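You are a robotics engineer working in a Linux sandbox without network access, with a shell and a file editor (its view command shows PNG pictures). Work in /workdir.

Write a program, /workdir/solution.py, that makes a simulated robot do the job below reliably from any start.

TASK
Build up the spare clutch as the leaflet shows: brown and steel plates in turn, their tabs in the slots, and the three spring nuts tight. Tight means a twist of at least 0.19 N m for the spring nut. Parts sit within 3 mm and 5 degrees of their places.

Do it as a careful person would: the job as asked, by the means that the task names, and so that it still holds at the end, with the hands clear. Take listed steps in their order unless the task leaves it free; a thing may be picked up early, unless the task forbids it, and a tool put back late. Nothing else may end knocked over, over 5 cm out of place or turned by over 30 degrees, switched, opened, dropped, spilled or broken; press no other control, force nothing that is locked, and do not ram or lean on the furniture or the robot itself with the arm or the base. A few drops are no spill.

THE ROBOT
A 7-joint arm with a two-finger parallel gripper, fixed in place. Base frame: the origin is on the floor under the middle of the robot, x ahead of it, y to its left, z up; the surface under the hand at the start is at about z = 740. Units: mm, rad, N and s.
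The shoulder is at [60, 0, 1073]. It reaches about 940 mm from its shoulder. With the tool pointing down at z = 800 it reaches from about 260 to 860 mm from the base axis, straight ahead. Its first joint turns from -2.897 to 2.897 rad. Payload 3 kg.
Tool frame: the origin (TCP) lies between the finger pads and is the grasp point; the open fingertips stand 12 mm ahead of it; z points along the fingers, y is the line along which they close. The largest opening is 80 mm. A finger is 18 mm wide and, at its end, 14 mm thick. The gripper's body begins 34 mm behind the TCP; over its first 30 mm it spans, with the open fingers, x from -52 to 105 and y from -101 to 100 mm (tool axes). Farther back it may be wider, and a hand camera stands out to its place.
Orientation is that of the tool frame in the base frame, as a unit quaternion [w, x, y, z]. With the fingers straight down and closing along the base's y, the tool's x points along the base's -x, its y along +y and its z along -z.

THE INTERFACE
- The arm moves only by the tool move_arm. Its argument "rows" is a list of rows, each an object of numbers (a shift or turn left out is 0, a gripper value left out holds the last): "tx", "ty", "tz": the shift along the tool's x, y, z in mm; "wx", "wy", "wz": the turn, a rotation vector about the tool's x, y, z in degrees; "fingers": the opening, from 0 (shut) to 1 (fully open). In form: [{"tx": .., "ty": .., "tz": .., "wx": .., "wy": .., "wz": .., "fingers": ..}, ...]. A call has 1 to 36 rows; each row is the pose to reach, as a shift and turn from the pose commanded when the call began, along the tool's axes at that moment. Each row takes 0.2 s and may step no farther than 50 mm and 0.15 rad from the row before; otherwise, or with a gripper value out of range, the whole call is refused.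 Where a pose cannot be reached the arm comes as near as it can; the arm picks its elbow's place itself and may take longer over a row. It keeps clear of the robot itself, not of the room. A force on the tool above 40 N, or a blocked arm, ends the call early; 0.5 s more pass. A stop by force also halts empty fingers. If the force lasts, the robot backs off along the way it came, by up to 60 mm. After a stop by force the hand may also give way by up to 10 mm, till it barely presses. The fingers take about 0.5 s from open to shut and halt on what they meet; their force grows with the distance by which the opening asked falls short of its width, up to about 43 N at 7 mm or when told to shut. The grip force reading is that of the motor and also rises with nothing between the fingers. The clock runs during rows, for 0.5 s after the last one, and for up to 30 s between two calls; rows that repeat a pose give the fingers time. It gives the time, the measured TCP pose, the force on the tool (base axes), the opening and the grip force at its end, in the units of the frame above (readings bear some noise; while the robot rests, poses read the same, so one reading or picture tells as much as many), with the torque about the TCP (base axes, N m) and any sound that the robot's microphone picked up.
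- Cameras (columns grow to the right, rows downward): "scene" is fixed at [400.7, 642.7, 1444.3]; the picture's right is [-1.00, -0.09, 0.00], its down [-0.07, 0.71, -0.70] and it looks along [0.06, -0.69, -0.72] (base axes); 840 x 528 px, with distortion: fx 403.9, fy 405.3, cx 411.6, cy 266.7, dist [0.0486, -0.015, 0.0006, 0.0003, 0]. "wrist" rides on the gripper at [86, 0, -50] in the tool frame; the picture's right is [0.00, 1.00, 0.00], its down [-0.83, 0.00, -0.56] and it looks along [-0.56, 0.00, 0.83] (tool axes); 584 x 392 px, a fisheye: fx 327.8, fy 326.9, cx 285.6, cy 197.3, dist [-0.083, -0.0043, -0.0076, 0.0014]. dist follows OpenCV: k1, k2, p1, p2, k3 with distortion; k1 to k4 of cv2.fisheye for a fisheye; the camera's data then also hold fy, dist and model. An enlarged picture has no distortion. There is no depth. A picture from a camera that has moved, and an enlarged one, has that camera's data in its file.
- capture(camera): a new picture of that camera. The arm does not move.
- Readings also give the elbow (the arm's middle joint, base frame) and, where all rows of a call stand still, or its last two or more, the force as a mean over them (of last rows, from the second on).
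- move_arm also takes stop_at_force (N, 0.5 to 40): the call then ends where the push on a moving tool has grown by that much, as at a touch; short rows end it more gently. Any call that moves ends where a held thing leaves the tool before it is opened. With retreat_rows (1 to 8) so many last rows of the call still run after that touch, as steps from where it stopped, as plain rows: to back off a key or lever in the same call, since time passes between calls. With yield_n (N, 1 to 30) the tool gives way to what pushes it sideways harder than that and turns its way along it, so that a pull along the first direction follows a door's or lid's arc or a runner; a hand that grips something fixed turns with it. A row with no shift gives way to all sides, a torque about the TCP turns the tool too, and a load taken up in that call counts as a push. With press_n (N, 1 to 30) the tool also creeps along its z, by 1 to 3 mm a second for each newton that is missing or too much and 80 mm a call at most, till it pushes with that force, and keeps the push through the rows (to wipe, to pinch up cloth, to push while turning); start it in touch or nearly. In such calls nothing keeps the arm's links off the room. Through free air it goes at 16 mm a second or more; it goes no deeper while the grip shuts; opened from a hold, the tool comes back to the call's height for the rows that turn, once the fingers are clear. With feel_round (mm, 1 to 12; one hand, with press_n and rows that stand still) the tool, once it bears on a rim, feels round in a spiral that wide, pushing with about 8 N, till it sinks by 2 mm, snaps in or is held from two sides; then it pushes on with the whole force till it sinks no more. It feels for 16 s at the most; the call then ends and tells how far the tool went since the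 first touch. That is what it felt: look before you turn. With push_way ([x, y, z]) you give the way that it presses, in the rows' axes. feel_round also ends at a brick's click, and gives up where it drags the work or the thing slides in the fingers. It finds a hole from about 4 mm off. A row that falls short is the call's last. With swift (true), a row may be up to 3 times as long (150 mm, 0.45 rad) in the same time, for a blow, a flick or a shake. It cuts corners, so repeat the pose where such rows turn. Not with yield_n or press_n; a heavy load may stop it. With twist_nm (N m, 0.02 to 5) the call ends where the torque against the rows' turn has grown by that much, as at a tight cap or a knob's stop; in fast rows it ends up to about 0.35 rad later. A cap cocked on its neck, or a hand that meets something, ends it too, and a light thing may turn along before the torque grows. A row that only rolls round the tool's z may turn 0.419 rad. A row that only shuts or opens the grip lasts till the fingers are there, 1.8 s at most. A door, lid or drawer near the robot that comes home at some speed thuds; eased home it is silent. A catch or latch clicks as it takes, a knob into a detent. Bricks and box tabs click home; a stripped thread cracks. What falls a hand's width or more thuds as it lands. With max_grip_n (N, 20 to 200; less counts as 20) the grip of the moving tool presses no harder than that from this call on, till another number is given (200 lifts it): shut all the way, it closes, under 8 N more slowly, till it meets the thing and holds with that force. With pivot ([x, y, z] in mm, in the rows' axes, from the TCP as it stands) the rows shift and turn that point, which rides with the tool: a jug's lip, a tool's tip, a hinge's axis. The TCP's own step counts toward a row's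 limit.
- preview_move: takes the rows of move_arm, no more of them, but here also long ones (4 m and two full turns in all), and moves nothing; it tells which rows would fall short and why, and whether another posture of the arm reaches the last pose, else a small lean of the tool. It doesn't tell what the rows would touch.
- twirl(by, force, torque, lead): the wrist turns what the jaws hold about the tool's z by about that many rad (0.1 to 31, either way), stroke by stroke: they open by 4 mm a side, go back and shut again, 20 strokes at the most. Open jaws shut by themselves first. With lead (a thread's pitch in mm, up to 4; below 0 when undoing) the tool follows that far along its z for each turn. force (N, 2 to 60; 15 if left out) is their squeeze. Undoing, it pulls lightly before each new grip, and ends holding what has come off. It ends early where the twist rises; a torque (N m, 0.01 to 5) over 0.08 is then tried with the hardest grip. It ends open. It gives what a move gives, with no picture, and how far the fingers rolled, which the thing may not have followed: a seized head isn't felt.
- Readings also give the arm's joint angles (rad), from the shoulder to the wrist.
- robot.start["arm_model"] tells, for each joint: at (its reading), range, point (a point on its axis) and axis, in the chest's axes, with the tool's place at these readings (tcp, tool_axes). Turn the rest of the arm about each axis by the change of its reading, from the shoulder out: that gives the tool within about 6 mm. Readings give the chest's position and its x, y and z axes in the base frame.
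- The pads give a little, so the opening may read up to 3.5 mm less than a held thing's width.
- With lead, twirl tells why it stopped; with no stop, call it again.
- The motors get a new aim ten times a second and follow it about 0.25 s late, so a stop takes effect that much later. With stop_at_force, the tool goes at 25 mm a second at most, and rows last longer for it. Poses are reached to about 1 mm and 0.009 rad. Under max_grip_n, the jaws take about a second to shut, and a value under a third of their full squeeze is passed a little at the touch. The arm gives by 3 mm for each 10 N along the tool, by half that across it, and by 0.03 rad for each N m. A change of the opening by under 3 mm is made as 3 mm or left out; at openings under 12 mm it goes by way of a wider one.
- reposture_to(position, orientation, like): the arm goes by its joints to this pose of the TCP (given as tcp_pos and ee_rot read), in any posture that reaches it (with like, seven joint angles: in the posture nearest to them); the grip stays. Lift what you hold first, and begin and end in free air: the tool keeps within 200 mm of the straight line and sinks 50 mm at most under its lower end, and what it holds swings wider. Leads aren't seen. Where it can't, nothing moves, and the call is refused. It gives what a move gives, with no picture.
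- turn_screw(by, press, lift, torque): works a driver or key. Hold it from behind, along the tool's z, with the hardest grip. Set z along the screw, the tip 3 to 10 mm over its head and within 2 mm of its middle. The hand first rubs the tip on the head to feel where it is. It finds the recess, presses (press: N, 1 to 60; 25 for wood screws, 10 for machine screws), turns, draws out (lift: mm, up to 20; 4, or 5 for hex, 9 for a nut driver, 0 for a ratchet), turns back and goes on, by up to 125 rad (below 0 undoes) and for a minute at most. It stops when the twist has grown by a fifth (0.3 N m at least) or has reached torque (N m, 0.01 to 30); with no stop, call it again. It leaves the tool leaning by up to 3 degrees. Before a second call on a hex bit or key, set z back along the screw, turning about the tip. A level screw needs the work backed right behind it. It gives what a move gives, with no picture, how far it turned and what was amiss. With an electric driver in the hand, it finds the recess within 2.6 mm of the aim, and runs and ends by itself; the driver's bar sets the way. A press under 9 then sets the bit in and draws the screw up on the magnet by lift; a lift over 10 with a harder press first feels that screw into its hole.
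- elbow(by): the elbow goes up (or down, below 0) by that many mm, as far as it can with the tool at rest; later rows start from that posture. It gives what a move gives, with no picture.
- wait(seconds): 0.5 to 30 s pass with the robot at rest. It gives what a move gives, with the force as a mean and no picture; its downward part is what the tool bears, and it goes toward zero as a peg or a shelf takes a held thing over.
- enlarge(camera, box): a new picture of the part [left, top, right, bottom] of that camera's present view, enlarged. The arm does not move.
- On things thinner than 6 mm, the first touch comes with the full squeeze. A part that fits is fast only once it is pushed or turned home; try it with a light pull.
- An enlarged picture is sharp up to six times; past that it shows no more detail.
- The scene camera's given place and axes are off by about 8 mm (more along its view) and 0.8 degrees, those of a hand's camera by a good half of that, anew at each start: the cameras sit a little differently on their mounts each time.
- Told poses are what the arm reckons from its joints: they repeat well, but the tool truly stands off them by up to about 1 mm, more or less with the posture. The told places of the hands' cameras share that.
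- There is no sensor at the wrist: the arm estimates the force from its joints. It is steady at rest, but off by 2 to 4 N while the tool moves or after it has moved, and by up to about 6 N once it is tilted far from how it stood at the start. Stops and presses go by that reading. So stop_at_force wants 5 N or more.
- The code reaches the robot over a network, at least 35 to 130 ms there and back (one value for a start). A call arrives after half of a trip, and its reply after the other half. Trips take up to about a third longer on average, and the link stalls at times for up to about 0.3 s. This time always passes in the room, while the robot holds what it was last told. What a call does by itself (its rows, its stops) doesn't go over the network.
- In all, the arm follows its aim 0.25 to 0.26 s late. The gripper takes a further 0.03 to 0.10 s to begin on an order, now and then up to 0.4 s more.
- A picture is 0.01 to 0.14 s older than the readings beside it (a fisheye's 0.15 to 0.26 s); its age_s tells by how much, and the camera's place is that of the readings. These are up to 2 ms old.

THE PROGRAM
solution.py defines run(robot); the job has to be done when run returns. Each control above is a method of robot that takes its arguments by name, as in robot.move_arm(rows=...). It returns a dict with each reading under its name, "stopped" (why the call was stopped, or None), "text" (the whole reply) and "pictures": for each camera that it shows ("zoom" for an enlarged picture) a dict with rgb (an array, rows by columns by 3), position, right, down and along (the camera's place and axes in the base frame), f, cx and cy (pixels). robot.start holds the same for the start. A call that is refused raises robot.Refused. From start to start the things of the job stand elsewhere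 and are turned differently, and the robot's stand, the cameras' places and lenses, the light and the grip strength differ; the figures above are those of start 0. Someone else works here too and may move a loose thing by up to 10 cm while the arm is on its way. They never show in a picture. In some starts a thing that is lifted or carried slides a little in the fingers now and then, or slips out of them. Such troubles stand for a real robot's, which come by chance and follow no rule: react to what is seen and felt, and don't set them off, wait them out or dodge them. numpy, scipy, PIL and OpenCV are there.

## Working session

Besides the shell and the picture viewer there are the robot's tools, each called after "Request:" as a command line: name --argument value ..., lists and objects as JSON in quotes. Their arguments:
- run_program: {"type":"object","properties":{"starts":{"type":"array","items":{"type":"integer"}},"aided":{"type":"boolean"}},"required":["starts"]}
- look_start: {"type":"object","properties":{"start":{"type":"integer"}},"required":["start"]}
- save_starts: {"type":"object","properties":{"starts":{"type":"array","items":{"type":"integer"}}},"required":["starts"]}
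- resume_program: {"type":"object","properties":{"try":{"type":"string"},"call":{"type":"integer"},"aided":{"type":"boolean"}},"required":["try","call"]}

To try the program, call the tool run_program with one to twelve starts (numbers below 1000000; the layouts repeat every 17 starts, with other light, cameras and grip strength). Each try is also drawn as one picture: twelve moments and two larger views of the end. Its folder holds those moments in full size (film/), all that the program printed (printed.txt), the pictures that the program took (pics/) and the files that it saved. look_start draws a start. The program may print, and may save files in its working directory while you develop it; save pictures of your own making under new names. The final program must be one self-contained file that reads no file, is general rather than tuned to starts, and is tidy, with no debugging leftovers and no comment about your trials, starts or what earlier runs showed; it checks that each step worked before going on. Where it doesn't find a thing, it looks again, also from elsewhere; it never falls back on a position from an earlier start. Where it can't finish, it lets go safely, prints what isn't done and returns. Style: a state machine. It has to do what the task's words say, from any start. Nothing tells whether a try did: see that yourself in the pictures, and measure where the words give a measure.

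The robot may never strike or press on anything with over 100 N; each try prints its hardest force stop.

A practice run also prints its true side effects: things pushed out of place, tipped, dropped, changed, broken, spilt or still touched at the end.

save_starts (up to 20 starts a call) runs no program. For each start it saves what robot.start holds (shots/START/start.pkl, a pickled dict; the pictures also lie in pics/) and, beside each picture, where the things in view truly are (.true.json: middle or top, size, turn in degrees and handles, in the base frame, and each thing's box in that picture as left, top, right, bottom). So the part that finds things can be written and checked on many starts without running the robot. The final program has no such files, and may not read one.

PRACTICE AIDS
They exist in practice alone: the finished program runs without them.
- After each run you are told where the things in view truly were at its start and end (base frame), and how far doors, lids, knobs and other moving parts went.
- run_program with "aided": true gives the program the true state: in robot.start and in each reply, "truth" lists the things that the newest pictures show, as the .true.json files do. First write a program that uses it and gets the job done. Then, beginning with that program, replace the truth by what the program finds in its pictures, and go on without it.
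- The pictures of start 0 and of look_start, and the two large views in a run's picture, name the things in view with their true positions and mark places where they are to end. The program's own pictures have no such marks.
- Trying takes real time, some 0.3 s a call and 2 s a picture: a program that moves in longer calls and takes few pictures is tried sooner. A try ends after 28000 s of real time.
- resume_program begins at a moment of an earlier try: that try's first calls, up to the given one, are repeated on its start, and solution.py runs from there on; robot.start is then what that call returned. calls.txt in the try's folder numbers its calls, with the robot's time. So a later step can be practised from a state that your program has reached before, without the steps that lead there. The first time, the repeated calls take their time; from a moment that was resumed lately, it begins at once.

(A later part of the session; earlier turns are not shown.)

```bash
cd /workdir && ls && wc -l src/*.py exp/*.py && cat src/10_geometry.py src/20_arm.py
```

```text
ba.py
build.py
dev.py
exp
fitdev.py
geo.py
lib_dev.py
mont.py
parts_dev.py
pfit.py
pics
runs
shots
solution.py
src
start0
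t1.py
t2.py
t3.py
tmp
truth.py
   94 src/10_geometry.py
  131 src/20_arm.py
  285 src/30_shapes.py
  258 src/40_vision.py
   33 src/45_calib.py
   84 src/50_layout.py
   83 src/55_terrain.py
  157 src/60_bench.py
   14 exp/c1.py
   24 exp/c2.py
   17 exp/common.py
   37 exp/e1.py
   61 exp/e2.py
   21 exp/e3.py
    1 exp/m0.py
    3 exp/truths.py
 1303 total
import functools
import itertools
import math

import cv2
import numpy as np
from scipy import ndimage, optimize
from scipy.spatial.transform import Rotation

# ----------------------------------------------------------------------------------------------
# Geometry. Poses are 4 x 4 matrices, lengths are in mm, angles in degrees.
# ----------------------------------------------------------------------------------------------

UP = np.array([0.0, 0.0, 1.0])


def pose(position=(0, 0, 0), rotation=None):
    result = np.eye(4)
    result[:3, 3] = position
    if rotation is not None:
        result[:3, :3] = rotation
    return result


def turn(x=0.0, y=0.0, z=0.0):
    """The rotation matrix of a rotation vector."""
    return cv2.Rodrigues(np.radians([x, y, z]).astype(float))[0]


def turn_vector(rotation):
    return Rotation.from_matrix(rotation[:3, :3]).as_rotvec(degrees=True)


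def turn_onto(source, target):
    """The smallest rotation that takes one direction to another."""
    axis = np.cross(source, target)
    size = np.linalg.norm(axis)
    return turn(*(axis / size * angle_between(source, target))) if size > 1e-9 else np.eye(3)


def inverse(frame):
    return pose(-frame[:3, :3].T @ frame[:3, 3], frame[:3, :3].T)


def apply(frame, points):
    return np.asarray(points, float) @ frame[:3, :3].T + frame[:3, 3]


def shifted(frame, shift):
    return pose(frame[:3, 3] + shift, frame[:3, :3])


def raised(frame, height):
    return shifted(frame, height * UP)


def unit(vector):
    return np.asarray(vector, float) / (np.linalg.norm(vector, axis=-1, keepdims=True) + 1e-12)


def angle_between(a, b):
    return math.degrees(math.atan2(np.linalg.norm(np.cross(a, b)), np.dot(a, b)))


def heading(vector):
    return math.degrees(math.atan2(vector[1], vector[0]))


def polar(radius, angle, z=0.0):
    return np.array([radius * math.cos(math.radians(angle)), radius * math.sin(math.radians(angle)), z])


def wrap(angle, period=360.0):
    return (angle + period / 2) % period - period / 2


def tilt_of(frame):
    return angle_between(frame[:3, 2], UP)


def flat_distance(a, b):
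    return math.hypot(a[0] - b[0], a[1] - b[1])


def hand_rotation(yaw, pitch=0.0):
    """Fingers down, the camera looking along yaw. A positive pitch leans the hand away from the
    camera, so that the camera rises and looks down more steeply."""
    return turn(z=yaw) @ turn(y=pitch) @ np.diag([-1.0, 1.0, -1.0])


class Setback(Exception):
    """A step did not work out; the message says how."""


# ----------------------------------------------------------------------------------------------
# The arm
# ----------------------------------------------------------------------------------------------

FULL_GAP = 80.0
FINGERTIP = 12.0
MAX_ROWS = 36
YAW_MIDDLE = 45.0       # the middle of the last joint's range, as a yaw from the arm's own heading


class Kinematics:
    """Tells whether the arm reaches a pose with some room left in every joint."""

    MARGIN = np.array([0.15, 0.1, 0.3, 0.1, 0.3, 0.25, 0.25])
    STRETCHED_ELBOW = 0.62

    def __init__(self, start):
        model = start["arm_model"]
        chest = pose(start["chest position"])
        self.zero = np.array(model["at"])
        self.points = apply(chest, model["point"])
        self.axes = unit(model["axis"])
        self.tool = chest @ pose(model["tcp"], Rotation.from_matrix(np.array(model["tool_axes"]).T).as_matrix())
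        self.shoulder = self.points[1]
        self.low, self.high = np.array(model["range"]).T + [self.MARGIN, -self.MARGIN]
        self.low[3] = self.STRETCHED_ELBOW

    def forward(self, joints):
        frame = np.eye(4)
        axes, points = np.zeros((7, 3)), np.zeros((7, 3))
        for i in range(7):
            axes[i], points[i] = frame[:3, :3] @ self.axes[i], apply(frame, self.points[i])
            rotation = cv2.Rodrigues(self.axes[i] * (joints[i] - self.zero[i]))[0]
            frame = frame @ pose(self.points[i] - rotation @ self.points[i], rotation)
        return frame @ self.tool, axes, points

    def bearing(self, position):
        return heading(position - self.shoulder)

    def split(self, frame):
        """A tool pose's yaw, counted the way the last joint can turn, and its lean from that yaw."""
        lean = turn_onto(-UP, frame[:3, 2])
        middle = self.bearing(frame[:3, 3]) + YAW_MIDDLE
        return middle + wrap(heading(-(lean.T @ frame[:3, 0])) - middle), turn_vector(lean)

    def solve(self, frame):
        """The joint angles of an elbow-up posture at this pose, or None."""
        bearing = self.bearing(frame[:3, 3])
        yaw, lean = self.split(frame)
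        joints = np.array([math.radians(bearing), 0.3, 0.0, 2.1, 0.0, 0.75, math.radians(bearing - yaw)])
        stiffness = np.array([1.0, 1.0, 0.3, 1.0, 1.0, 1.0, 1.0])
        for share in [0.0, 0.25, 0.5, 0.75] + [1.0] * 16:
            now, axes, points = self.forward(joints)
            rotation = turn(*(share * lean)) @ hand_rotation(yaw)
            error = np.r_[(frame[:3, 3] - now[:3, 3]) / 300, cv2.Rodrigues(rotation @ now[:3, :3].T)[0].ravel()]
            if share == 1.0 and np.abs(error).max() < 1e-3:
                return joints
            jacobian = np.vstack([np.cross(axes, now[:3, 3] - points).T / 300, axes.T]) * stiffness
            step = stiffness * (jacobian.T @ np.linalg.solve(jacobian @ jacobian.T + 1e-4 * np.eye(6), error))
            joints = np.clip(joints + step * min(1.0, 0.5 / np.abs(step).max()), self.low, self.high)
        return None

    def reaches(self, *frames):
        return all(self.solve(frame) is not None for frame in frames)


class Arm:
    """Moves the tool to poses in the base frame and keeps the latest readings."""

    def __init__(self, robot):
        self.robot = robot
        self.kinematics = Kinematics(robot.start)
        self.read(robot.start)

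    def read(self, reply):
        w, x, y, z = reply["ee_rot"]
        self.reply = reply
        self.pose = pose(reply["tcp_pos"], Rotation.from_quat([x, y, z, w]).as_matrix())
        self.position = self.pose[:3, 3]
        self.gap = reply["finger_gap"]
        self.force = np.array(reply.get("mean force", reply["force"]))
        return reply

    def send(self, frames, gap=None, **options):
        """Runs through the poses. Tells whether it came to the last one without a stop."""
        origin = self.pose
        for first in range(0, len(frames), MAX_ROWS):
            chunk = frames[first:first + MAX_ROWS]
            rows = []
            for frame in chunk:
                relative = inverse(origin) @ frame
                values = np.round(np.r_[relative[:3, 3], turn_vector(relative)], 3).tolist()
                rows.append(dict(zip(("tx", "ty", "tz", "wx", "wy", "wz"), values)))
                if gap is not None:
                    rows[-1]["fingers"] = float(np.clip(gap / FULL_GAP, 0.0, 1.0))
            reply = self.read(self.robot.move_arm(rows=rows, **options))
            if reply["stopped"] or "out of reach" in reply["text"]:
                return False
            origin = chunk[-1]
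        return True

    def path(self, start, goal, stride=40.0, swing=7.5):
        """Poses along a straight line that sets out and arrives gently."""
        (yaw_0, lean_0), (yaw_1, lean_1) = self.kinematics.split(start), self.kinematics.split(goal)
        shift = goal[:3, 3] - start[:3, 3]
        rows = max(np.linalg.norm(shift) / stride, (abs(yaw_1 - yaw_0) + np.linalg.norm(lean_1 - lean_0)) / swing)
        count = math.ceil(rows + 1.0)
        speeds = np.minimum(1.0, np.minimum(np.arange(count) + 0.5, count - np.arange(count) - 0.5))
        return [pose(start[:3, 3] + s * shift,
                     turn(*(lean_0 + s * (lean_1 - lean_0))) @ hand_rotation(yaw_0 + s * (yaw_1 - yaw_0)))
                for s in np.cumsum(speeds) / speeds.sum()]

    def go(self, *goals, stride=40.0, gap=None, rest=3, **options):
        """Goes through the goals and comes to rest; a stop on the way is a setback."""
        frames = [self.pose]
        for goal in goals:
            frames += self.path(frames[-1], goal, stride)
        if not self.send(frames[1:] + [goals[-1]] * rest, gap, **options):
            raise Setback("the arm stopped on its way: %s" % (self.reply["stopped"] or "out of reach"))

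    def feel(self, goal, force=6.0, stride=2.0):
        """Creeps towards the goal. Tells whether it met something on the way."""
        return not self.send(self.path(self.pose, goal, stride, 2.0) + [goal], stop_at_force=force)

    def fingers(self, gap, rows=3, **options):
        self.send([self.pose] * rows, gap, **options)

    def wait(self, seconds=0.5):
        self.read(self.robot.wait(seconds=seconds))
```

```bash
cd /workdir && cat src/30_shapes.py src/40_vision.py
```

```text
# ----------------------------------------------------------------------------------------------
# The shapes of the things, as the edges that a camera sees of them
# ----------------------------------------------------------------------------------------------

SKIN_STEP = 0.65


def arc(radius, z, count, centre=(0, 0), first=0.0, last=360.0):
    """Edge samples: rows of a point and the edge's direction there."""
    a = np.radians(first + (last - first) * (np.arange(count) + 0.5) / count)
    return np.c_[centre[0] + radius * np.cos(a), centre[1] + radius * np.sin(a), np.full(count, z),
                 -np.sin(a), np.cos(a), np.zeros(count)]


def line(start, end, count):
    start, end = np.array(start, float), np.array(end, float)
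    share = (np.arange(count)[:, None] + 0.5) / count
    return np.c_[start + share * (end - start), np.tile(unit(end - start), (count, 1))]


def repeated(edges, times):
    edges = np.vstack(edges)
    rotations = [turn(z=360.0 * k / times) for k in range(times)]
    return np.vstack([np.c_[edges[:, :3] @ r.T, edges[:, 3:] @ r.T] for r in rotations])


def rectangle(x, y, half_x, half_y, z, spacing):
    corners = [(x - half_x, y - half_y, z), (x + half_x, y - half_y, z),
               (x + half_x, y + half_y, z), (x - half_x, y + half_y, z)]
    return np.vstack([line(a, b, max(1, round(math.dist(a, b) / spacing)))
                      for a, b in zip(corners, corners[1:] + corners[:1])])


def cylindrical(points):
    """Radius, angle from the nearest multiple of 60 degrees, and height."""
    x, y, z = np.moveaxis(points, -1, 0)
    return np.hypot(x, y), np.abs(wrap(np.degrees(np.arctan2(y, x)), 60.0)), z


def slab(x, y, half_x, half_y, height, slope=0.0):
    """Points that cover a rectangle, level or rising along x."""
    u, v = np.mgrid[-half_x:half_x + 0.1:SKIN_STEP, -half_y:half_y + 0.1:SKIN_STEP].reshape(2, -1)
    return np.c_[x + u, y + v, height + slope * u]


class Shape:
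    """Sharp edges, upright tubes (x, y, radius, bottom, top) whose outline depends on the viewer,
    a test for points within the body, by which hidden edges are left out, and flat tops."""

    def __init__(self, name, edges, inside=None, tubes=(), slabs=(), depth=70.0):
        self.name, self.edges, self.inside, self.tubes, self.slabs = name, np.vstack(edges), inside, tubes, slabs
        self.radius = np.linalg.norm(self.edges[:, :3], axis=1).max()
        self.steps = np.r_[np.arange(0.8, 6.0, 0.6), np.arange(6.0, depth, 1.5)]

    def skin(self):
        """Points all over the surface."""
        points = [slab(*values) for values in self.slabs]
        if self.inside is not None:
            span = min(self.radius + 1, 68.0)
            across = np.arange(-span, span, SKIN_STEP, dtype=np.float32)
            heights = np.arange(max(self.edges[:, 2].min(), -10) - 1.15, self.edges[:, 2].max() + 1, SKIN_STEP,
                                dtype=np.float32)
            cells = np.stack(np.meshgrid(across, across, heights), axis=-1)
            solid = self.inside(cells)
            points.append(cells[solid & ~ndimage.binary_erosion(solid)])
        return np.vstack(points)

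    def seen_from(self, eye):
        edges = [self.edges]
        for x, y, radius, bottom, top in self.tubes:
            towards = eye - (x, y, 0)
            side = math.degrees(math.acos(min(1.0, radius / max(math.hypot(*towards[:2]), 1e-6))))
            for angle in (heading(towards) - side, heading(towards) + side):
                foot = polar(radius, angle) + (x, y, 0)
                edges.append(line(foot + bottom * UP, foot + top * UP, 8))
        edges = np.vstack(edges)
        if self.inside is None:
            return edges
        rays = edges[:, None, :3] + unit(eye - edges[:, :3])[:, None] * self.steps[:, None]
        return edges[~self.inside(rays).any(axis=1)]


# The basket's frame: on its axis, on its floor; slots at multiples of 60 degrees from x, label at +y.
BASKET_FLOOR = 44.0                                     # above the table
BASE_TOP, BASE_HALF = -33.0, 80.0
WALL = (52.9, 57.5, 19.0, 7.5)                          # inner radius, outer radius, height, half a slot
HUB = (31.5, 36.5, 12.0, 7.1)
BOSS_TOP, BOSS_RADIUS = 6.0, 10.6
STUD_ANGLES = (30.0, 150.0, 270.0)
STUDS = [polar(22.0, angle) for angle in STUD_ANGLES]
STUD_SHOULDER, STUD_TOP = 30.5, 46.0
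CHAMFER = 1.3


def crown_edges(inner, outer, height, slot):
    rim = height - CHAMFER
    edges = [arc(radius, z, 12, first=end, last=60 - end) for radius, z, end in (
        (inner, rim, slot), (outer, rim, slot), (inner, 0, slot),
        (inner + CHAMFER, height, slot + 2), (outer - CHAMFER, height, slot + 2))]
    for angle in (slot, 60 - slot):
        edges += [line(polar(inner, angle, 0), polar(inner, angle, rim), 5),
                  line(polar(outer, angle, 0), polar(outer, angle, rim), 5),
                  line(polar(inner, angle, rim), polar(outer, angle, rim), 4),
                  line(polar(inner, angle, 0), polar(outer, angle, 0), 2)]
    return repeated(edges, 6)


def inside_basket(points):
    r, angle, z = cylindrical(points)
    inside = (z < -0.1) & (z > -22) & (r < np.where(z < -8, 67.0, 57.4))
    for inner, outer, height, slot in (WALL, HUB):
        depth = np.minimum(np.minimum(r - inner, outer - r), np.radians(angle - slot) * r)
        inside |= (depth > 0.1) & (z > -1) & (z < height - 0.1) & (z < height - CHAMFER + depth - 0.1)
    inside |= (z > -1) & (z < BOSS_TOP - 0.1) & (r > 4.2) & (r < 9.1)
    for x, y, _ in STUDS:
        thickness = np.where(z < STUD_SHOULDER, 3.8, 2.8)
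        inside |= (z > -1) & (z < STUD_TOP - 0.1) & (np.hypot(points[..., 0] - x, points[..., 1] - y) < thickness)
    return inside


BASKET = Shape(
    "basket",
    [crown_edges(*WALL), crown_edges(*HUB), arc(4.2, BOSS_TOP, 16), arc(3.1, BOSS_TOP - 1.1, 16),
     repeated([line(polar(BOSS_RADIUS, 0, z), polar(BOSS_RADIUS, 60, z), 5) for z in (0, BOSS_TOP)], 6),
     repeated([line((BASE_HALF, -68, BASE_TOP), (BASE_HALF, 68, BASE_TOP), 30)], 4)]
    + [arc(radius, z, 14, stud) for stud in STUDS for radius, z in ((2.0, STUD_TOP), (4.0, STUD_SHOULDER), (4.0, 0))],
    inside_basket,
    [(x, y, radius, bottom, top) for x, y, _ in STUDS
     for radius, bottom, top in ((4.0, 1, STUD_SHOULDER - 1), (3.0, STUD_SHOULDER + 3, STUD_TOP - 2))],
    [(0, 0, BASE_HALF, BASE_HALF, BASE_TOP)])

# The plates' frames: on the axis, on the underside; tabs at multiples of 60 degrees from x.
RING_INNER, RING_OUTER = 37.5, 51.8
BROWN_THICKNESS, STEEL_THICKNESS = 3.0, 2.0


def inside_ring(thickness, tab_from, tab_to, half_width):
    def inside(points):
        r, angle, z = cylindrical(points)
        tab = (r > tab_from + 0.2) & (r < tab_to - 0.2) & (r * np.sin(np.radians(angle)) < half_width - 0.2) & (z < 1.95)
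        return (tab | (r > RING_INNER + 0.1) & (r < RING_OUTER - 0.1)) & (z > 0.05) & (z < thickness - 0.05)
    return inside


def tab_edges(root, tip, half_width, z):
    return [line((tip, -half_width, z), (tip, half_width, z), 7)] + [
        line((root, y, z), (tip, y, z), 5) for y in (-half_width, half_width)]


BROWN = Shape(
    "brown plate",
    [arc(38.3, BROWN_THICKNESS, 72), arc(RING_INNER, 0.3, 60),
     repeated([arc(RING_OUTER, z, 12, first=8, last=52) for z in (0, BROWN_THICKNESS)], 6),
     repeated(tab_edges(52.3, 57.5, 6.5, 2.2), 6),
     repeated([line((39.5, y, BROWN_THICKNESS), (50.5, y, BROWN_THICKNESS), 4) for y in (-0.77, 0.77)], 18)],
    inside_ring(BROWN_THICKNESS, 51.0, 57.5, 6.5), depth=8.0)

STEEL = Shape(
    "steel plate",
    [arc(RING_OUTER, z, 84) for z in (0, STEEL_THICKNESS)]
    + [repeated([arc(RING_INNER, z, 10, first=7, last=53) for z in (0, STEEL_THICKNESS)]
                + tab_edges(37.0, 32.45, 3.5, STEEL_THICKNESS), 6)],
    inside_ring(STEEL_THICKNESS, 32.45, 38.0, 3.5), depth=8.0)

# The pressure plate's frame: on the axis, on the underside; its holes lie where the basket's studs do.
COVER_RADIUS, COVER_THICKNESS, KNOB_RADIUS, KNOB_TOP = 51.6, 3.6, 11.5, 20.0


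def inside_cover(points):
    r, _, z = cylindrical(points)
    inside = (r < COVER_RADIUS - 0.1) & (z > 0.1) & (z < COVER_THICKNESS - 0.3)
    for x, y, _ in STUDS:
        inside &= np.hypot(points[..., 0] - x, points[..., 1] - y) > 4.6
    return inside | (r < KNOB_RADIUS - 0.2) & (z > 0.1) & (z < KNOB_TOP - 0.2) & (r + z < KNOB_RADIUS + KNOB_TOP - 1.2)


COVER = Shape(
    "pressure plate",
    [arc(COVER_RADIUS, 0, 72), arc(COVER_RADIUS, 3.4, 72), arc(47.8, 4.9, 48), arc(42.1, 4.9, 48),
     arc(KNOB_RADIUS - 1, KNOB_TOP, 24), arc(KNOB_RADIUS, KNOB_TOP - 1, 24), arc(KNOB_RADIUS, COVER_THICKNESS, 24),
     repeated([line((x, 13, 4.9), (x, 41, 4.9), 8) for x in (-1.0, 1.0)], 3)]
    + [arc(4.5, z, 24, stud) for stud in STUDS for z in (0, COVER_THICKNESS)],
    inside_cover, [(0, 0, KNOB_RADIUS, 5, KNOB_TOP - 1)], depth=45.0)

# The small parts' frames: on the axis, z upwards as they are fitted.
# The pusher's origin is the middle of its head, the spring's its middle, the nut's its underside.
HEAD_RADIUS, HEAD_HALF, STEM_RADIUS, STEM_END = 8.0, 4.6, 3.0, -10.4
SPRING_RADIUS, SPRING_BORE, SPRING_HALF = 7.5, 5.1, 9.0
FLANGE_RADIUS, FLANGE_TOP, HEX_RADIUS, NUT_TOP, NUT_BORE = 8.5, 1.5, 5.8, 11.0, 3.3


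def inside_pusher(points):
    r, _, z = cylindrical(points)
    head = (r < HEAD_RADIUS - 0.1) & (abs(z) < HEAD_HALF - 0.1) & (r + abs(z) < HEAD_RADIUS + HEAD_HALF - 0.7)
    return head | (r < STEM_RADIUS - 0.1) & (z < 0) & (z > STEM_END + 0.5)


def inside_spring(points):
    r, _, z = cylindrical(points)
    return (r < SPRING_RADIUS - 0.3) & (r > SPRING_BORE + 0.3) & (abs(z) < SPRING_HALF - 0.2)


def inside_nut(points):
    r, angle, z = cylindrical(points)
    hexagon = r * np.cos(np.radians(30 - angle)) < HEX_RADIUS * 0.866 - 0.1
    flange = (r < FLANGE_RADIUS - 0.1) & (z < FLANGE_TOP - 0.1)
    return (z > 0.1) & (z < NUT_TOP - 0.1) & (r > NUT_BORE + 0.1) & (hexagon | flange)


PUSHER = Shape(
    "pusher",
    [arc(radius, side * z, 28) for side in (-1, 1)
     for radius, z in ((HEAD_RADIUS, HEAD_HALF - 0.6), (HEAD_RADIUS - 0.6, HEAD_HALF))]
    + [arc(STEM_RADIUS, -HEAD_HALF, 14), arc(STEM_RADIUS, STEM_END + 1, 14), arc(STEM_RADIUS - 1, STEM_END, 14)],
    inside_pusher, [(0, 0, HEAD_RADIUS, -4, 4), (0, 0, STEM_RADIUS, STEM_END + 1, -HEAD_HALF)], depth=20.0)

SPRING = Shape(
    "spring",
    [arc(radius, side * SPRING_HALF, 30) for side in (-1, 1) for radius in (SPRING_RADIUS - 0.2, SPRING_BORE)],
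    inside_spring, [(0, 0, SPRING_RADIUS - 0.2, -SPRING_HALF + 1, SPRING_HALF - 1)], depth=24.0)

NUT = Shape(
    "nut",
    [arc(FLANGE_RADIUS, 0, 32), arc(FLANGE_RADIUS, FLANGE_TOP, 32), arc(NUT_BORE, NUT_TOP, 18), arc(NUT_BORE, 0, 18),
     repeated([line(polar(HEX_RADIUS, 0, NUT_TOP), polar(HEX_RADIUS, 60, NUT_TOP), 6),
               line(polar(HEX_RADIUS, 0, FLANGE_TOP), polar(HEX_RADIUS, 60, FLANGE_TOP), 3),
               line(polar(HEX_RADIUS, 0, FLANGE_TOP), polar(HEX_RADIUS, 0, NUT_TOP), 6)], 6)],
    inside_nut, depth=20.0)

# The boards' frames: in the middle of the top face. Fittings are (x, y, half x, half y, height).
BOARD_HALF, BOARD_THICKNESS, RAIL_HEIGHT = 150.0, 9.0, 8.0
PLATE_SEATS = [(73, 73), (-73, -73), (-73, 73), (73, -73)]
SPRING_SEATS = [(75.5, 75), (-71.5, 75)]
PLATE_FITTINGS = [(x + side, y, 3, 49, RAIL_HEIGHT) for x, y in PLATE_SEATS for side in (-28, 28)]
SPRING_FITTINGS = ([(x + side, y, 3, 49, RAIL_HEIGHT) for x, y in SPRING_SEATS for side in (-28, 28)]
                   + [(-119.5, -25, 11.5, 11.5, 12)] + [(x, -25, 4, 4, 8) for x in (-59, -9, 41)]
                   + [(x, -72, 2.8, 2.8, 6) for x in (-119, -71, -23)])


def board_shape(name, fittings):
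    edges = [repeated([line((BOARD_HALF, -135, 0), (BOARD_HALF, 135, 0), 60)], 4)]
    edges += [rectangle(*fitting, 5.0) for fitting in fittings]
    return Shape(name, edges, slabs=[(0, 0, BOARD_HALF, BOARD_HALF, 0)] + fittings)


PLATE_BOARD, SPRING_BOARD = board_shape("plate board", PLATE_FITTINGS), board_shape("spring board", SPRING_FITTINGS)

# The leaflet's frame: in the middle of its foot, x pointing backwards.
LEAFLET_SLOPE = 1.9
LEAFLET = Shape(
    "leaflet",
    [line((x, -205, x * LEAFLET_SLOPE), (x, 205, x * LEAFLET_SLOPE), count) for x, count in ((1, 120), (46, 60))]
    + [line((3, y, 3 * LEAFLET_SLOPE), (50, y, 50 * LEAFLET_SLOPE), count)
       for y, count in ((-210, 45), (-101, 15), (0, 15), (101, 15), (210, 45))],
    slabs=[(68, 0, 70, 212, 70 * LEAFLET_SLOPE, LEAFLET_SLOPE), (166, 0, 28, 212, 266)])


def fingers_shape(gap):
    """The edges that the hand's camera sees of the fingertips, in the tool's frame."""
    edges = np.vstack([line((8.5, 2, 10), (8.5, 12, 10), 12), line((9, 9.25, -5), (9, 9.25, 8.5), 16),
                       line((9, 1.5, -5.48), (9, 7.5, -5.48), 8), line((-8.3, 1.5, -5.6), (-8.3, 7, -5.6), 8),
                       line((-7, 8.1, -5.6), (8, 8.1, -5.6), 12), line((9, 14.2, -5), (9, 14.1, 8.5), 16)])
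    edges[:, 1] += gap / 2
    return Shape("fingers", [edges, edges * (1, -1, 1, 1, -1, 1)])


class Thing:
    """A shape at a pose."""

    def __init__(self, shape, frame):
        self.shape, self.frame = shape, frame

    @property
    def position(self):
        return self.frame[:3, 3]

    @property
    def axis(self):
        return self.frame[:3, 2]

    def skin(self, every=1):
        return apply(self.frame, self.shape.skin[::every])


# ----------------------------------------------------------------------------------------------
# Pictures
# ----------------------------------------------------------------------------------------------

# Colours as (log red/green, log blue/green) under neutral light.
GREEN, WOOD, BLUE, GREY = (-0.34, -0.18), (0.17, -0.35), (-0.31, 0.29), (0.0, 0.0)


def camera_pose(picture):
    axes = np.array([picture["right"], picture["down"], picture["along"]]).T
    return pose(picture["position"], Rotation.from_matrix(axes).as_matrix())


def lens_project(lens, local):
    """The pixels of points given in the camera's own frame."""
    k = lens.get("dist")
    if lens.get("model") == "fisheye":
        radius = np.hypot(local[..., 0], local[..., 1]) + 1e-9
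        angle = np.arctan2(radius, local[..., 2])
        scale = angle * np.polyval([k[3], k[2], k[1], k[0], 1.0], angle ** 2) / radius
    else:
        scale = 1.0 / np.maximum(local[..., 2], 1e-3)
        if k is not None:
            square = np.minimum((local[..., 0] ** 2 + local[..., 1] ** 2) * scale ** 2, 3.0)
            scale = scale * (1.0 + k[0] * square + k[1] * square ** 2)
    return local[..., :2] * scale[..., None] * (lens["f"], lens.get("fy", lens["f"])) + (lens["cx"], lens["cy"])


def sample(image, pixels):
    pixels = np.clip(pixels, -1e4, 1e4).astype(np.float32)
    return cv2.remap(image, pixels[..., 0], pixels[..., 1], cv2.INTER_LINEAR, borderMode=cv2.BORDER_REPLICATE)


def chroma(rgb):
    logs = np.log(rgb + 4.0)
    return np.stack([logs[..., 0] - logs[..., 1], logs[..., 2] - logs[..., 1]], axis=-1)


def likeness(colours, colour, spread=0.12):
    return np.exp(-0.5 * ((colours - colour) ** 2).sum(axis=-1) / spread ** 2)


def hand_hides(local, gap):
    """Which of these points, given in the tool's frame, lie within the fingers or the hand."""
    x, y, z = abs(local[..., 0]), abs(local[..., 1]) - gap / 2, local[..., 2]
    flare = np.clip(-6.0 - z, 0.0, 19.0) * 0.65
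    finger = (x < 9.6 + flare / 7) & (y > -1.6) & (y < 14.8 + flare) & (z < FINGERTIP + 0.5)
    return finger | (x < 25) & (z < -33)


class Grid:
    """A square of cells on a level plane; columns run along x and rows along y."""

    def __init__(self, centre, half, cell):
        self.cell, self.z = cell, centre[2]
        self.count = 2 * math.ceil(half / cell) + 1
        self.corner = np.array(centre[:2], float) - cell * (self.count // 2)

    def point(self, column, row):
        return np.stack(np.broadcast_arrays(self.corner[0] + self.cell * column, self.corner[1] + self.cell * row,
                                            self.z), axis=-1)

    def points(self):
        return self.point(*np.meshgrid(np.arange(self.count), np.arange(self.count)))


class View:
    """A picture with the camera's pose, and for the hand's camera the tool's pose and opening."""

    def __init__(self, picture, camera, tool=None, gap=None, cast=(0.0, 0.0)):
        self.lens = {key: value for key, value in picture.items() if key != "rgb"}
        self.rgb = np.asarray(picture["rgb"], np.float32)
        self.camera, self.tool, self.gap, self.cast = camera, tool, gap, np.array(cast)
        self.tones = cv2.GaussianBlur(16.0 * np.sqrt(self.rgb), (0, 0), 0.7)
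        grain = np.median(np.linalg.norm(self.tones[::3, 2::3] - self.tones[::3, 1:-1:3], axis=-1))
        self.contrast = max(4.0, 2.5 * grain)

    @property
    def eye(self):
        return self.camera[:3, 3]

    def project(self, points):
        return lens_project(self.lens, (points - self.eye) @ self.camera[:3, :3])

    def pixels_per_mm(self, point):
        local = (point - self.eye) @ self.camera[:3, :3]
        return self.lens["f"] / math.sqrt(abs(local[2]) * np.linalg.norm(local))

    def shows(self, points, margin=4):
        """Which points lie within the picture and not behind the hand."""
        height, width = self.rgb.shape[:2]
        pixels = self.project(points)
        shown = (pixels > margin).all(axis=-1) & (pixels < (width - 1 - margin, height - 1 - margin)).all(axis=-1)
        shown &= (points - self.eye) @ self.camera[:3, 2] > 1.0
        if self.tool is not None:
            eye = apply(inverse(self.tool), self.eye)
            ray = apply(inverse(self.tool), points) - eye
            for x in (9.5, 5.0, 0.0, -5.0, -9.5):
                share = (x - eye[0]) / np.minimum(ray[..., 0], -1e-6)
                shown &= (share > 1.0) | ~hand_hides(eye + ray * share[..., None], self.gap)
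        return shown

    def flatten(self, image, grid):
        """The image as it falls on the grid's plane, and which cells the picture shows."""
        points = grid.points()
        blur = 0.45 * grid.cell * self.pixels_per_mm(points[grid.count // 2, grid.count // 2])
        if blur > 0.6:
            image = cv2.GaussianBlur(image, (0, 0), blur)
        return sample(image, self.project(points)), self.shows(points)

    def colours(self, grid):
        rgb, shown = self.flatten(self.rgb, grid)
        return chroma(rgb) - self.cast, shown

    def colours_at(self, points):
        return chroma(sample(cv2.blur(self.rgb, (3, 3)), self.project(points)[None])[0]) - self.cast

    def onto_plane(self, points, z):
        rays = points - self.eye
        return self.eye + rays * ((z - self.eye[2]) / rays[..., 2:])

    def balance(self):
        """Takes the colour cast from the green of the table."""
        colours = chroma(cv2.blur(self.rgb, (5, 5))[::3, ::3]).reshape(-1, 2)
        green = np.array(GREEN) + (0.05, -0.08)
        for reach in (0.2, 0.14, 0.1, 0.07):
            near = np.linalg.norm(colours - green, axis=1) < reach
            if near.sum() < 300:
                return
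            green = np.median(colours[near], axis=0)
        self.cast = green - GREEN


def visible_edges(shape, frame, view, cover=None):
    """The points and directions of the edges that the view shows of a shape at this pose.
    `cover` tells which points of the room lie within other things that may hide it."""
    edges = shape.seen_from(apply(inverse(frame), view.eye))
    points, directions = apply(frame, edges[:, :3]), edges[:, 3:] @ frame[:3, :3].T
    shown = view.shows(points)
    if cover is not None:
        steps = np.r_[0.8, 1.5, np.arange(2.5, 70.0, 1.5)]
        shown &= ~cover(points[:, None] + unit(view.eye - points)[:, None] * steps[:, None]).any(axis=1)
    return points[shown], directions[shown]


def search(shape, view, frames, reach, cell, keep=1):
    """Slides the shape, from each of these poses, up to `reach` along x and y over the picture and
    scores how well the picture's edges run along the shape's. Gives the best (score, pose) pairs."""
    centre = frames[0][:3, 3]
    half = math.ceil(1.3 * shape.radius / cell) + 2
    grid = Grid(centre, reach + half * cell, cell)
    tones, shown = view.flatten(view.tones, grid)
    dx, dy = cv2.Sobel(tones, -1, 1, 0, scale=0.25), cv2.Sobel(tones, -1, 0, 1, scale=0.25)
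    energy = (dx * dx + dy * dy).sum(axis=-1) + (1.5 * view.contrast) ** 2
    field = np.dstack([(dy * dy - dx * dx).sum(axis=-1), -2 * (dx * dy).sum(axis=-1)]) / energy[..., None]
    field = cv2.GaussianBlur((field * shown[..., None]).astype(np.float32), (0, 0), 0.7)
    found = []
    for frame in frames:
        edges = shape.seen_from(apply(inverse(frame), view.eye))
        points = apply(frame, edges[:, :3])
        flat = view.onto_plane(points, grid.z)
        along = view.onto_plane(points + 0.1 * edges[:, 3:] @ frame[:3, :3].T, grid.z) - flat
        double = 2 * np.arctan2(along[:, 1], along[:, 0])
        cells = np.clip(np.round((flat - centre)[:, :2] / cell).astype(int) + half, 0, 2 * half)
        template = np.zeros((2 * half + 1, 2 * half + 1, 2), np.float32)
        np.add.at(template, (cells[:, 1], cells[:, 0]), np.c_[np.cos(double), np.sin(double)] / len(cells))
        scores = cv2.matchTemplate(field, template, cv2.TM_CCORR)
        row, column = np.unravel_index(scores.argmax(), scores.shape)
        found.append((float(scores.max()), shifted(frame, grid.point(column + half, row + half) - centre)))
    return sorted(found, key=lambda pair: -pair[0])[:keep]


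def nearest_edges(view, points, directions, spread):
    """For each edge sample, the picture's edge next to it: its offset along the sample's normal in
    pixels, how clear it is (0 to 1), and the normals."""
    pixels = view.project(points)
    along = unit(view.project(points + 0.1 * directions) - pixels)
    normals = np.c_[-along[:, 1], along[:, 0]]
    offsets = np.arange(-int(2.5 * spread) - 3, int(2.5 * spread) + 3.1, 0.5)
    across = pixels[:, None] + normals[:, None] * offsets[:, None]
    profile = sum(sample(view.tones, across + along[:, None] * step) for step in (-2, -1, 0, 1, 2)) / 5
    slope = np.linalg.norm(profile[:, 2:] - profile[:, :-2], axis=2)
    before, peak, after, offsets = slope[:, :-2], slope[:, 1:-1], slope[:, 2:], offsets[2:-2]
    merit = (peak >= before) * (peak > after) * peak ** 2 / (peak ** 2 + view.contrast ** 2)
    merit = merit * np.exp(-0.5 * (offsets / spread) ** 2)
    best = np.arange(len(points)), merit.argmax(axis=1)
    bend = np.minimum(before[best] - 2 * peak[best] + after[best], -1e-6)
    return offsets[best[1]] + np.clip(0.25 * (before[best] - after[best]) / bend, -0.5, 0.5), merit[best], normals


def refine(shape, views, frame, slack, spreads=(1.5, 1.0, 0.7, 0.5, 0.3, 0.2), cover=None, axes=None):
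    """Fits the shape's edges to the pictures, starting from `frame`. `slack` says how far the pose
    is expected to be off, along and about `axes` (the base's, if not given); `spreads` how far from
    each edge to look, round by round. Gives the pose and the share of edges that were found."""
    axes = np.eye(3) if axes is None else axes
    total, quality = np.zeros(6), 0.0
    for index, spread in enumerate(list(spreads) + [spreads[-1]]):
        if index % 3 == 0:
            local = [(apply(inverse(frame), points), directions @ frame[:3, :3])
                     for points, directions in (visible_edges(shape, frame, view, cover) for view in views)]
        normal_matrix = np.diag(1.0 / np.square(slack))
        gradient, merits = -normal_matrix @ total, []
        for view, (points, directions) in zip(views, local):
            if len(points) < 8:
                continue
            points = apply(frame, points)
            pixels = max(1.0, spread * view.pixels_per_mm(frame[:3, 3]))
            offsets, merit, normals = nearest_edges(view, points, directions @ frame[:3, :3].T, pixels)
            slopes = np.stack([((view.project(points + 0.01 * axis) - view.project(points)) * normals).sum(axis=1)
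                               for axis in axes.T], axis=1) / 0.01
            jacobian = np.c_[slopes, np.radians(np.cross((points - frame[:3, 3]) @ axes, slopes))]
            weights = merit / (2.0 + 0.5 * pixels) ** 2
            normal_matrix += jacobian.T @ (jacobian * weights[:, None])
            gradient += jacobian.T @ (offsets * weights)
            merits.append(merit)
        if not merits:
            return frame, 0.0
        step = np.linalg.solve(normal_matrix, gradient)
        total += step
        frame = pose(frame[:3, 3] + axes @ step[:3], turn(*(axes @ step[3:])) @ frame[:3, :3])
        quality = float(np.concatenate(merits).mean())
    return frame, quality


class Eye:
    """The hand's camera and its pose on the tool."""

    def __init__(self, robot, arm):
        self.robot, self.arm = robot, arm
        picture = robot.start["pictures"]["wrist"]
        self.lens = {key: value for key, value in picture.items() if key != "rgb"}
        self.size = np.array(picture["rgb"].shape[1::-1])
        self.mount = inverse(arm.pose) @ camera_pose(picture)
        self.cast = np.zeros(2)

    def view_of(self, picture):
        return View(picture, self.arm.pose @ self.mount, self.arm.pose, self.arm.gap, self.cast)

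    def whole(self):
        return self.view_of(self.robot.capture(camera="wrist")["pictures"]["wrist"])

    def zoom(self, centre, radius):
        """An enlarged picture of the ball of this radius about a point."""
        local = apply(inverse(self.arm.pose @ self.mount), centre)
        middle = np.clip(lens_project(self.lens, local), 20, self.size - 20)
        half = max(48.0, self.lens["f"] * math.atan(radius / np.linalg.norm(local)))
        box = np.r_[np.maximum(middle - half, 0), np.minimum(middle + half, self.size - 1)]
        reply = self.robot.enlarge(camera="wrist", box=[int(round(value)) for value in box])
        return self.view_of(reply["pictures"]["zoom"])

    def aimed_at(self, point, distance, yaw, pitch=0.0, rise=0.0):
        """The tool pose at which the camera sees the point from that far, `rise` degrees above the
        middle of its picture."""
        rotation = hand_rotation(yaw, pitch)
        ray = rotation @ self.mount[:3, :3] @ turn(x=rise) @ UP
        return pose(point - distance * ray - rotation @ self.mount[:3, 3], rotation)
```

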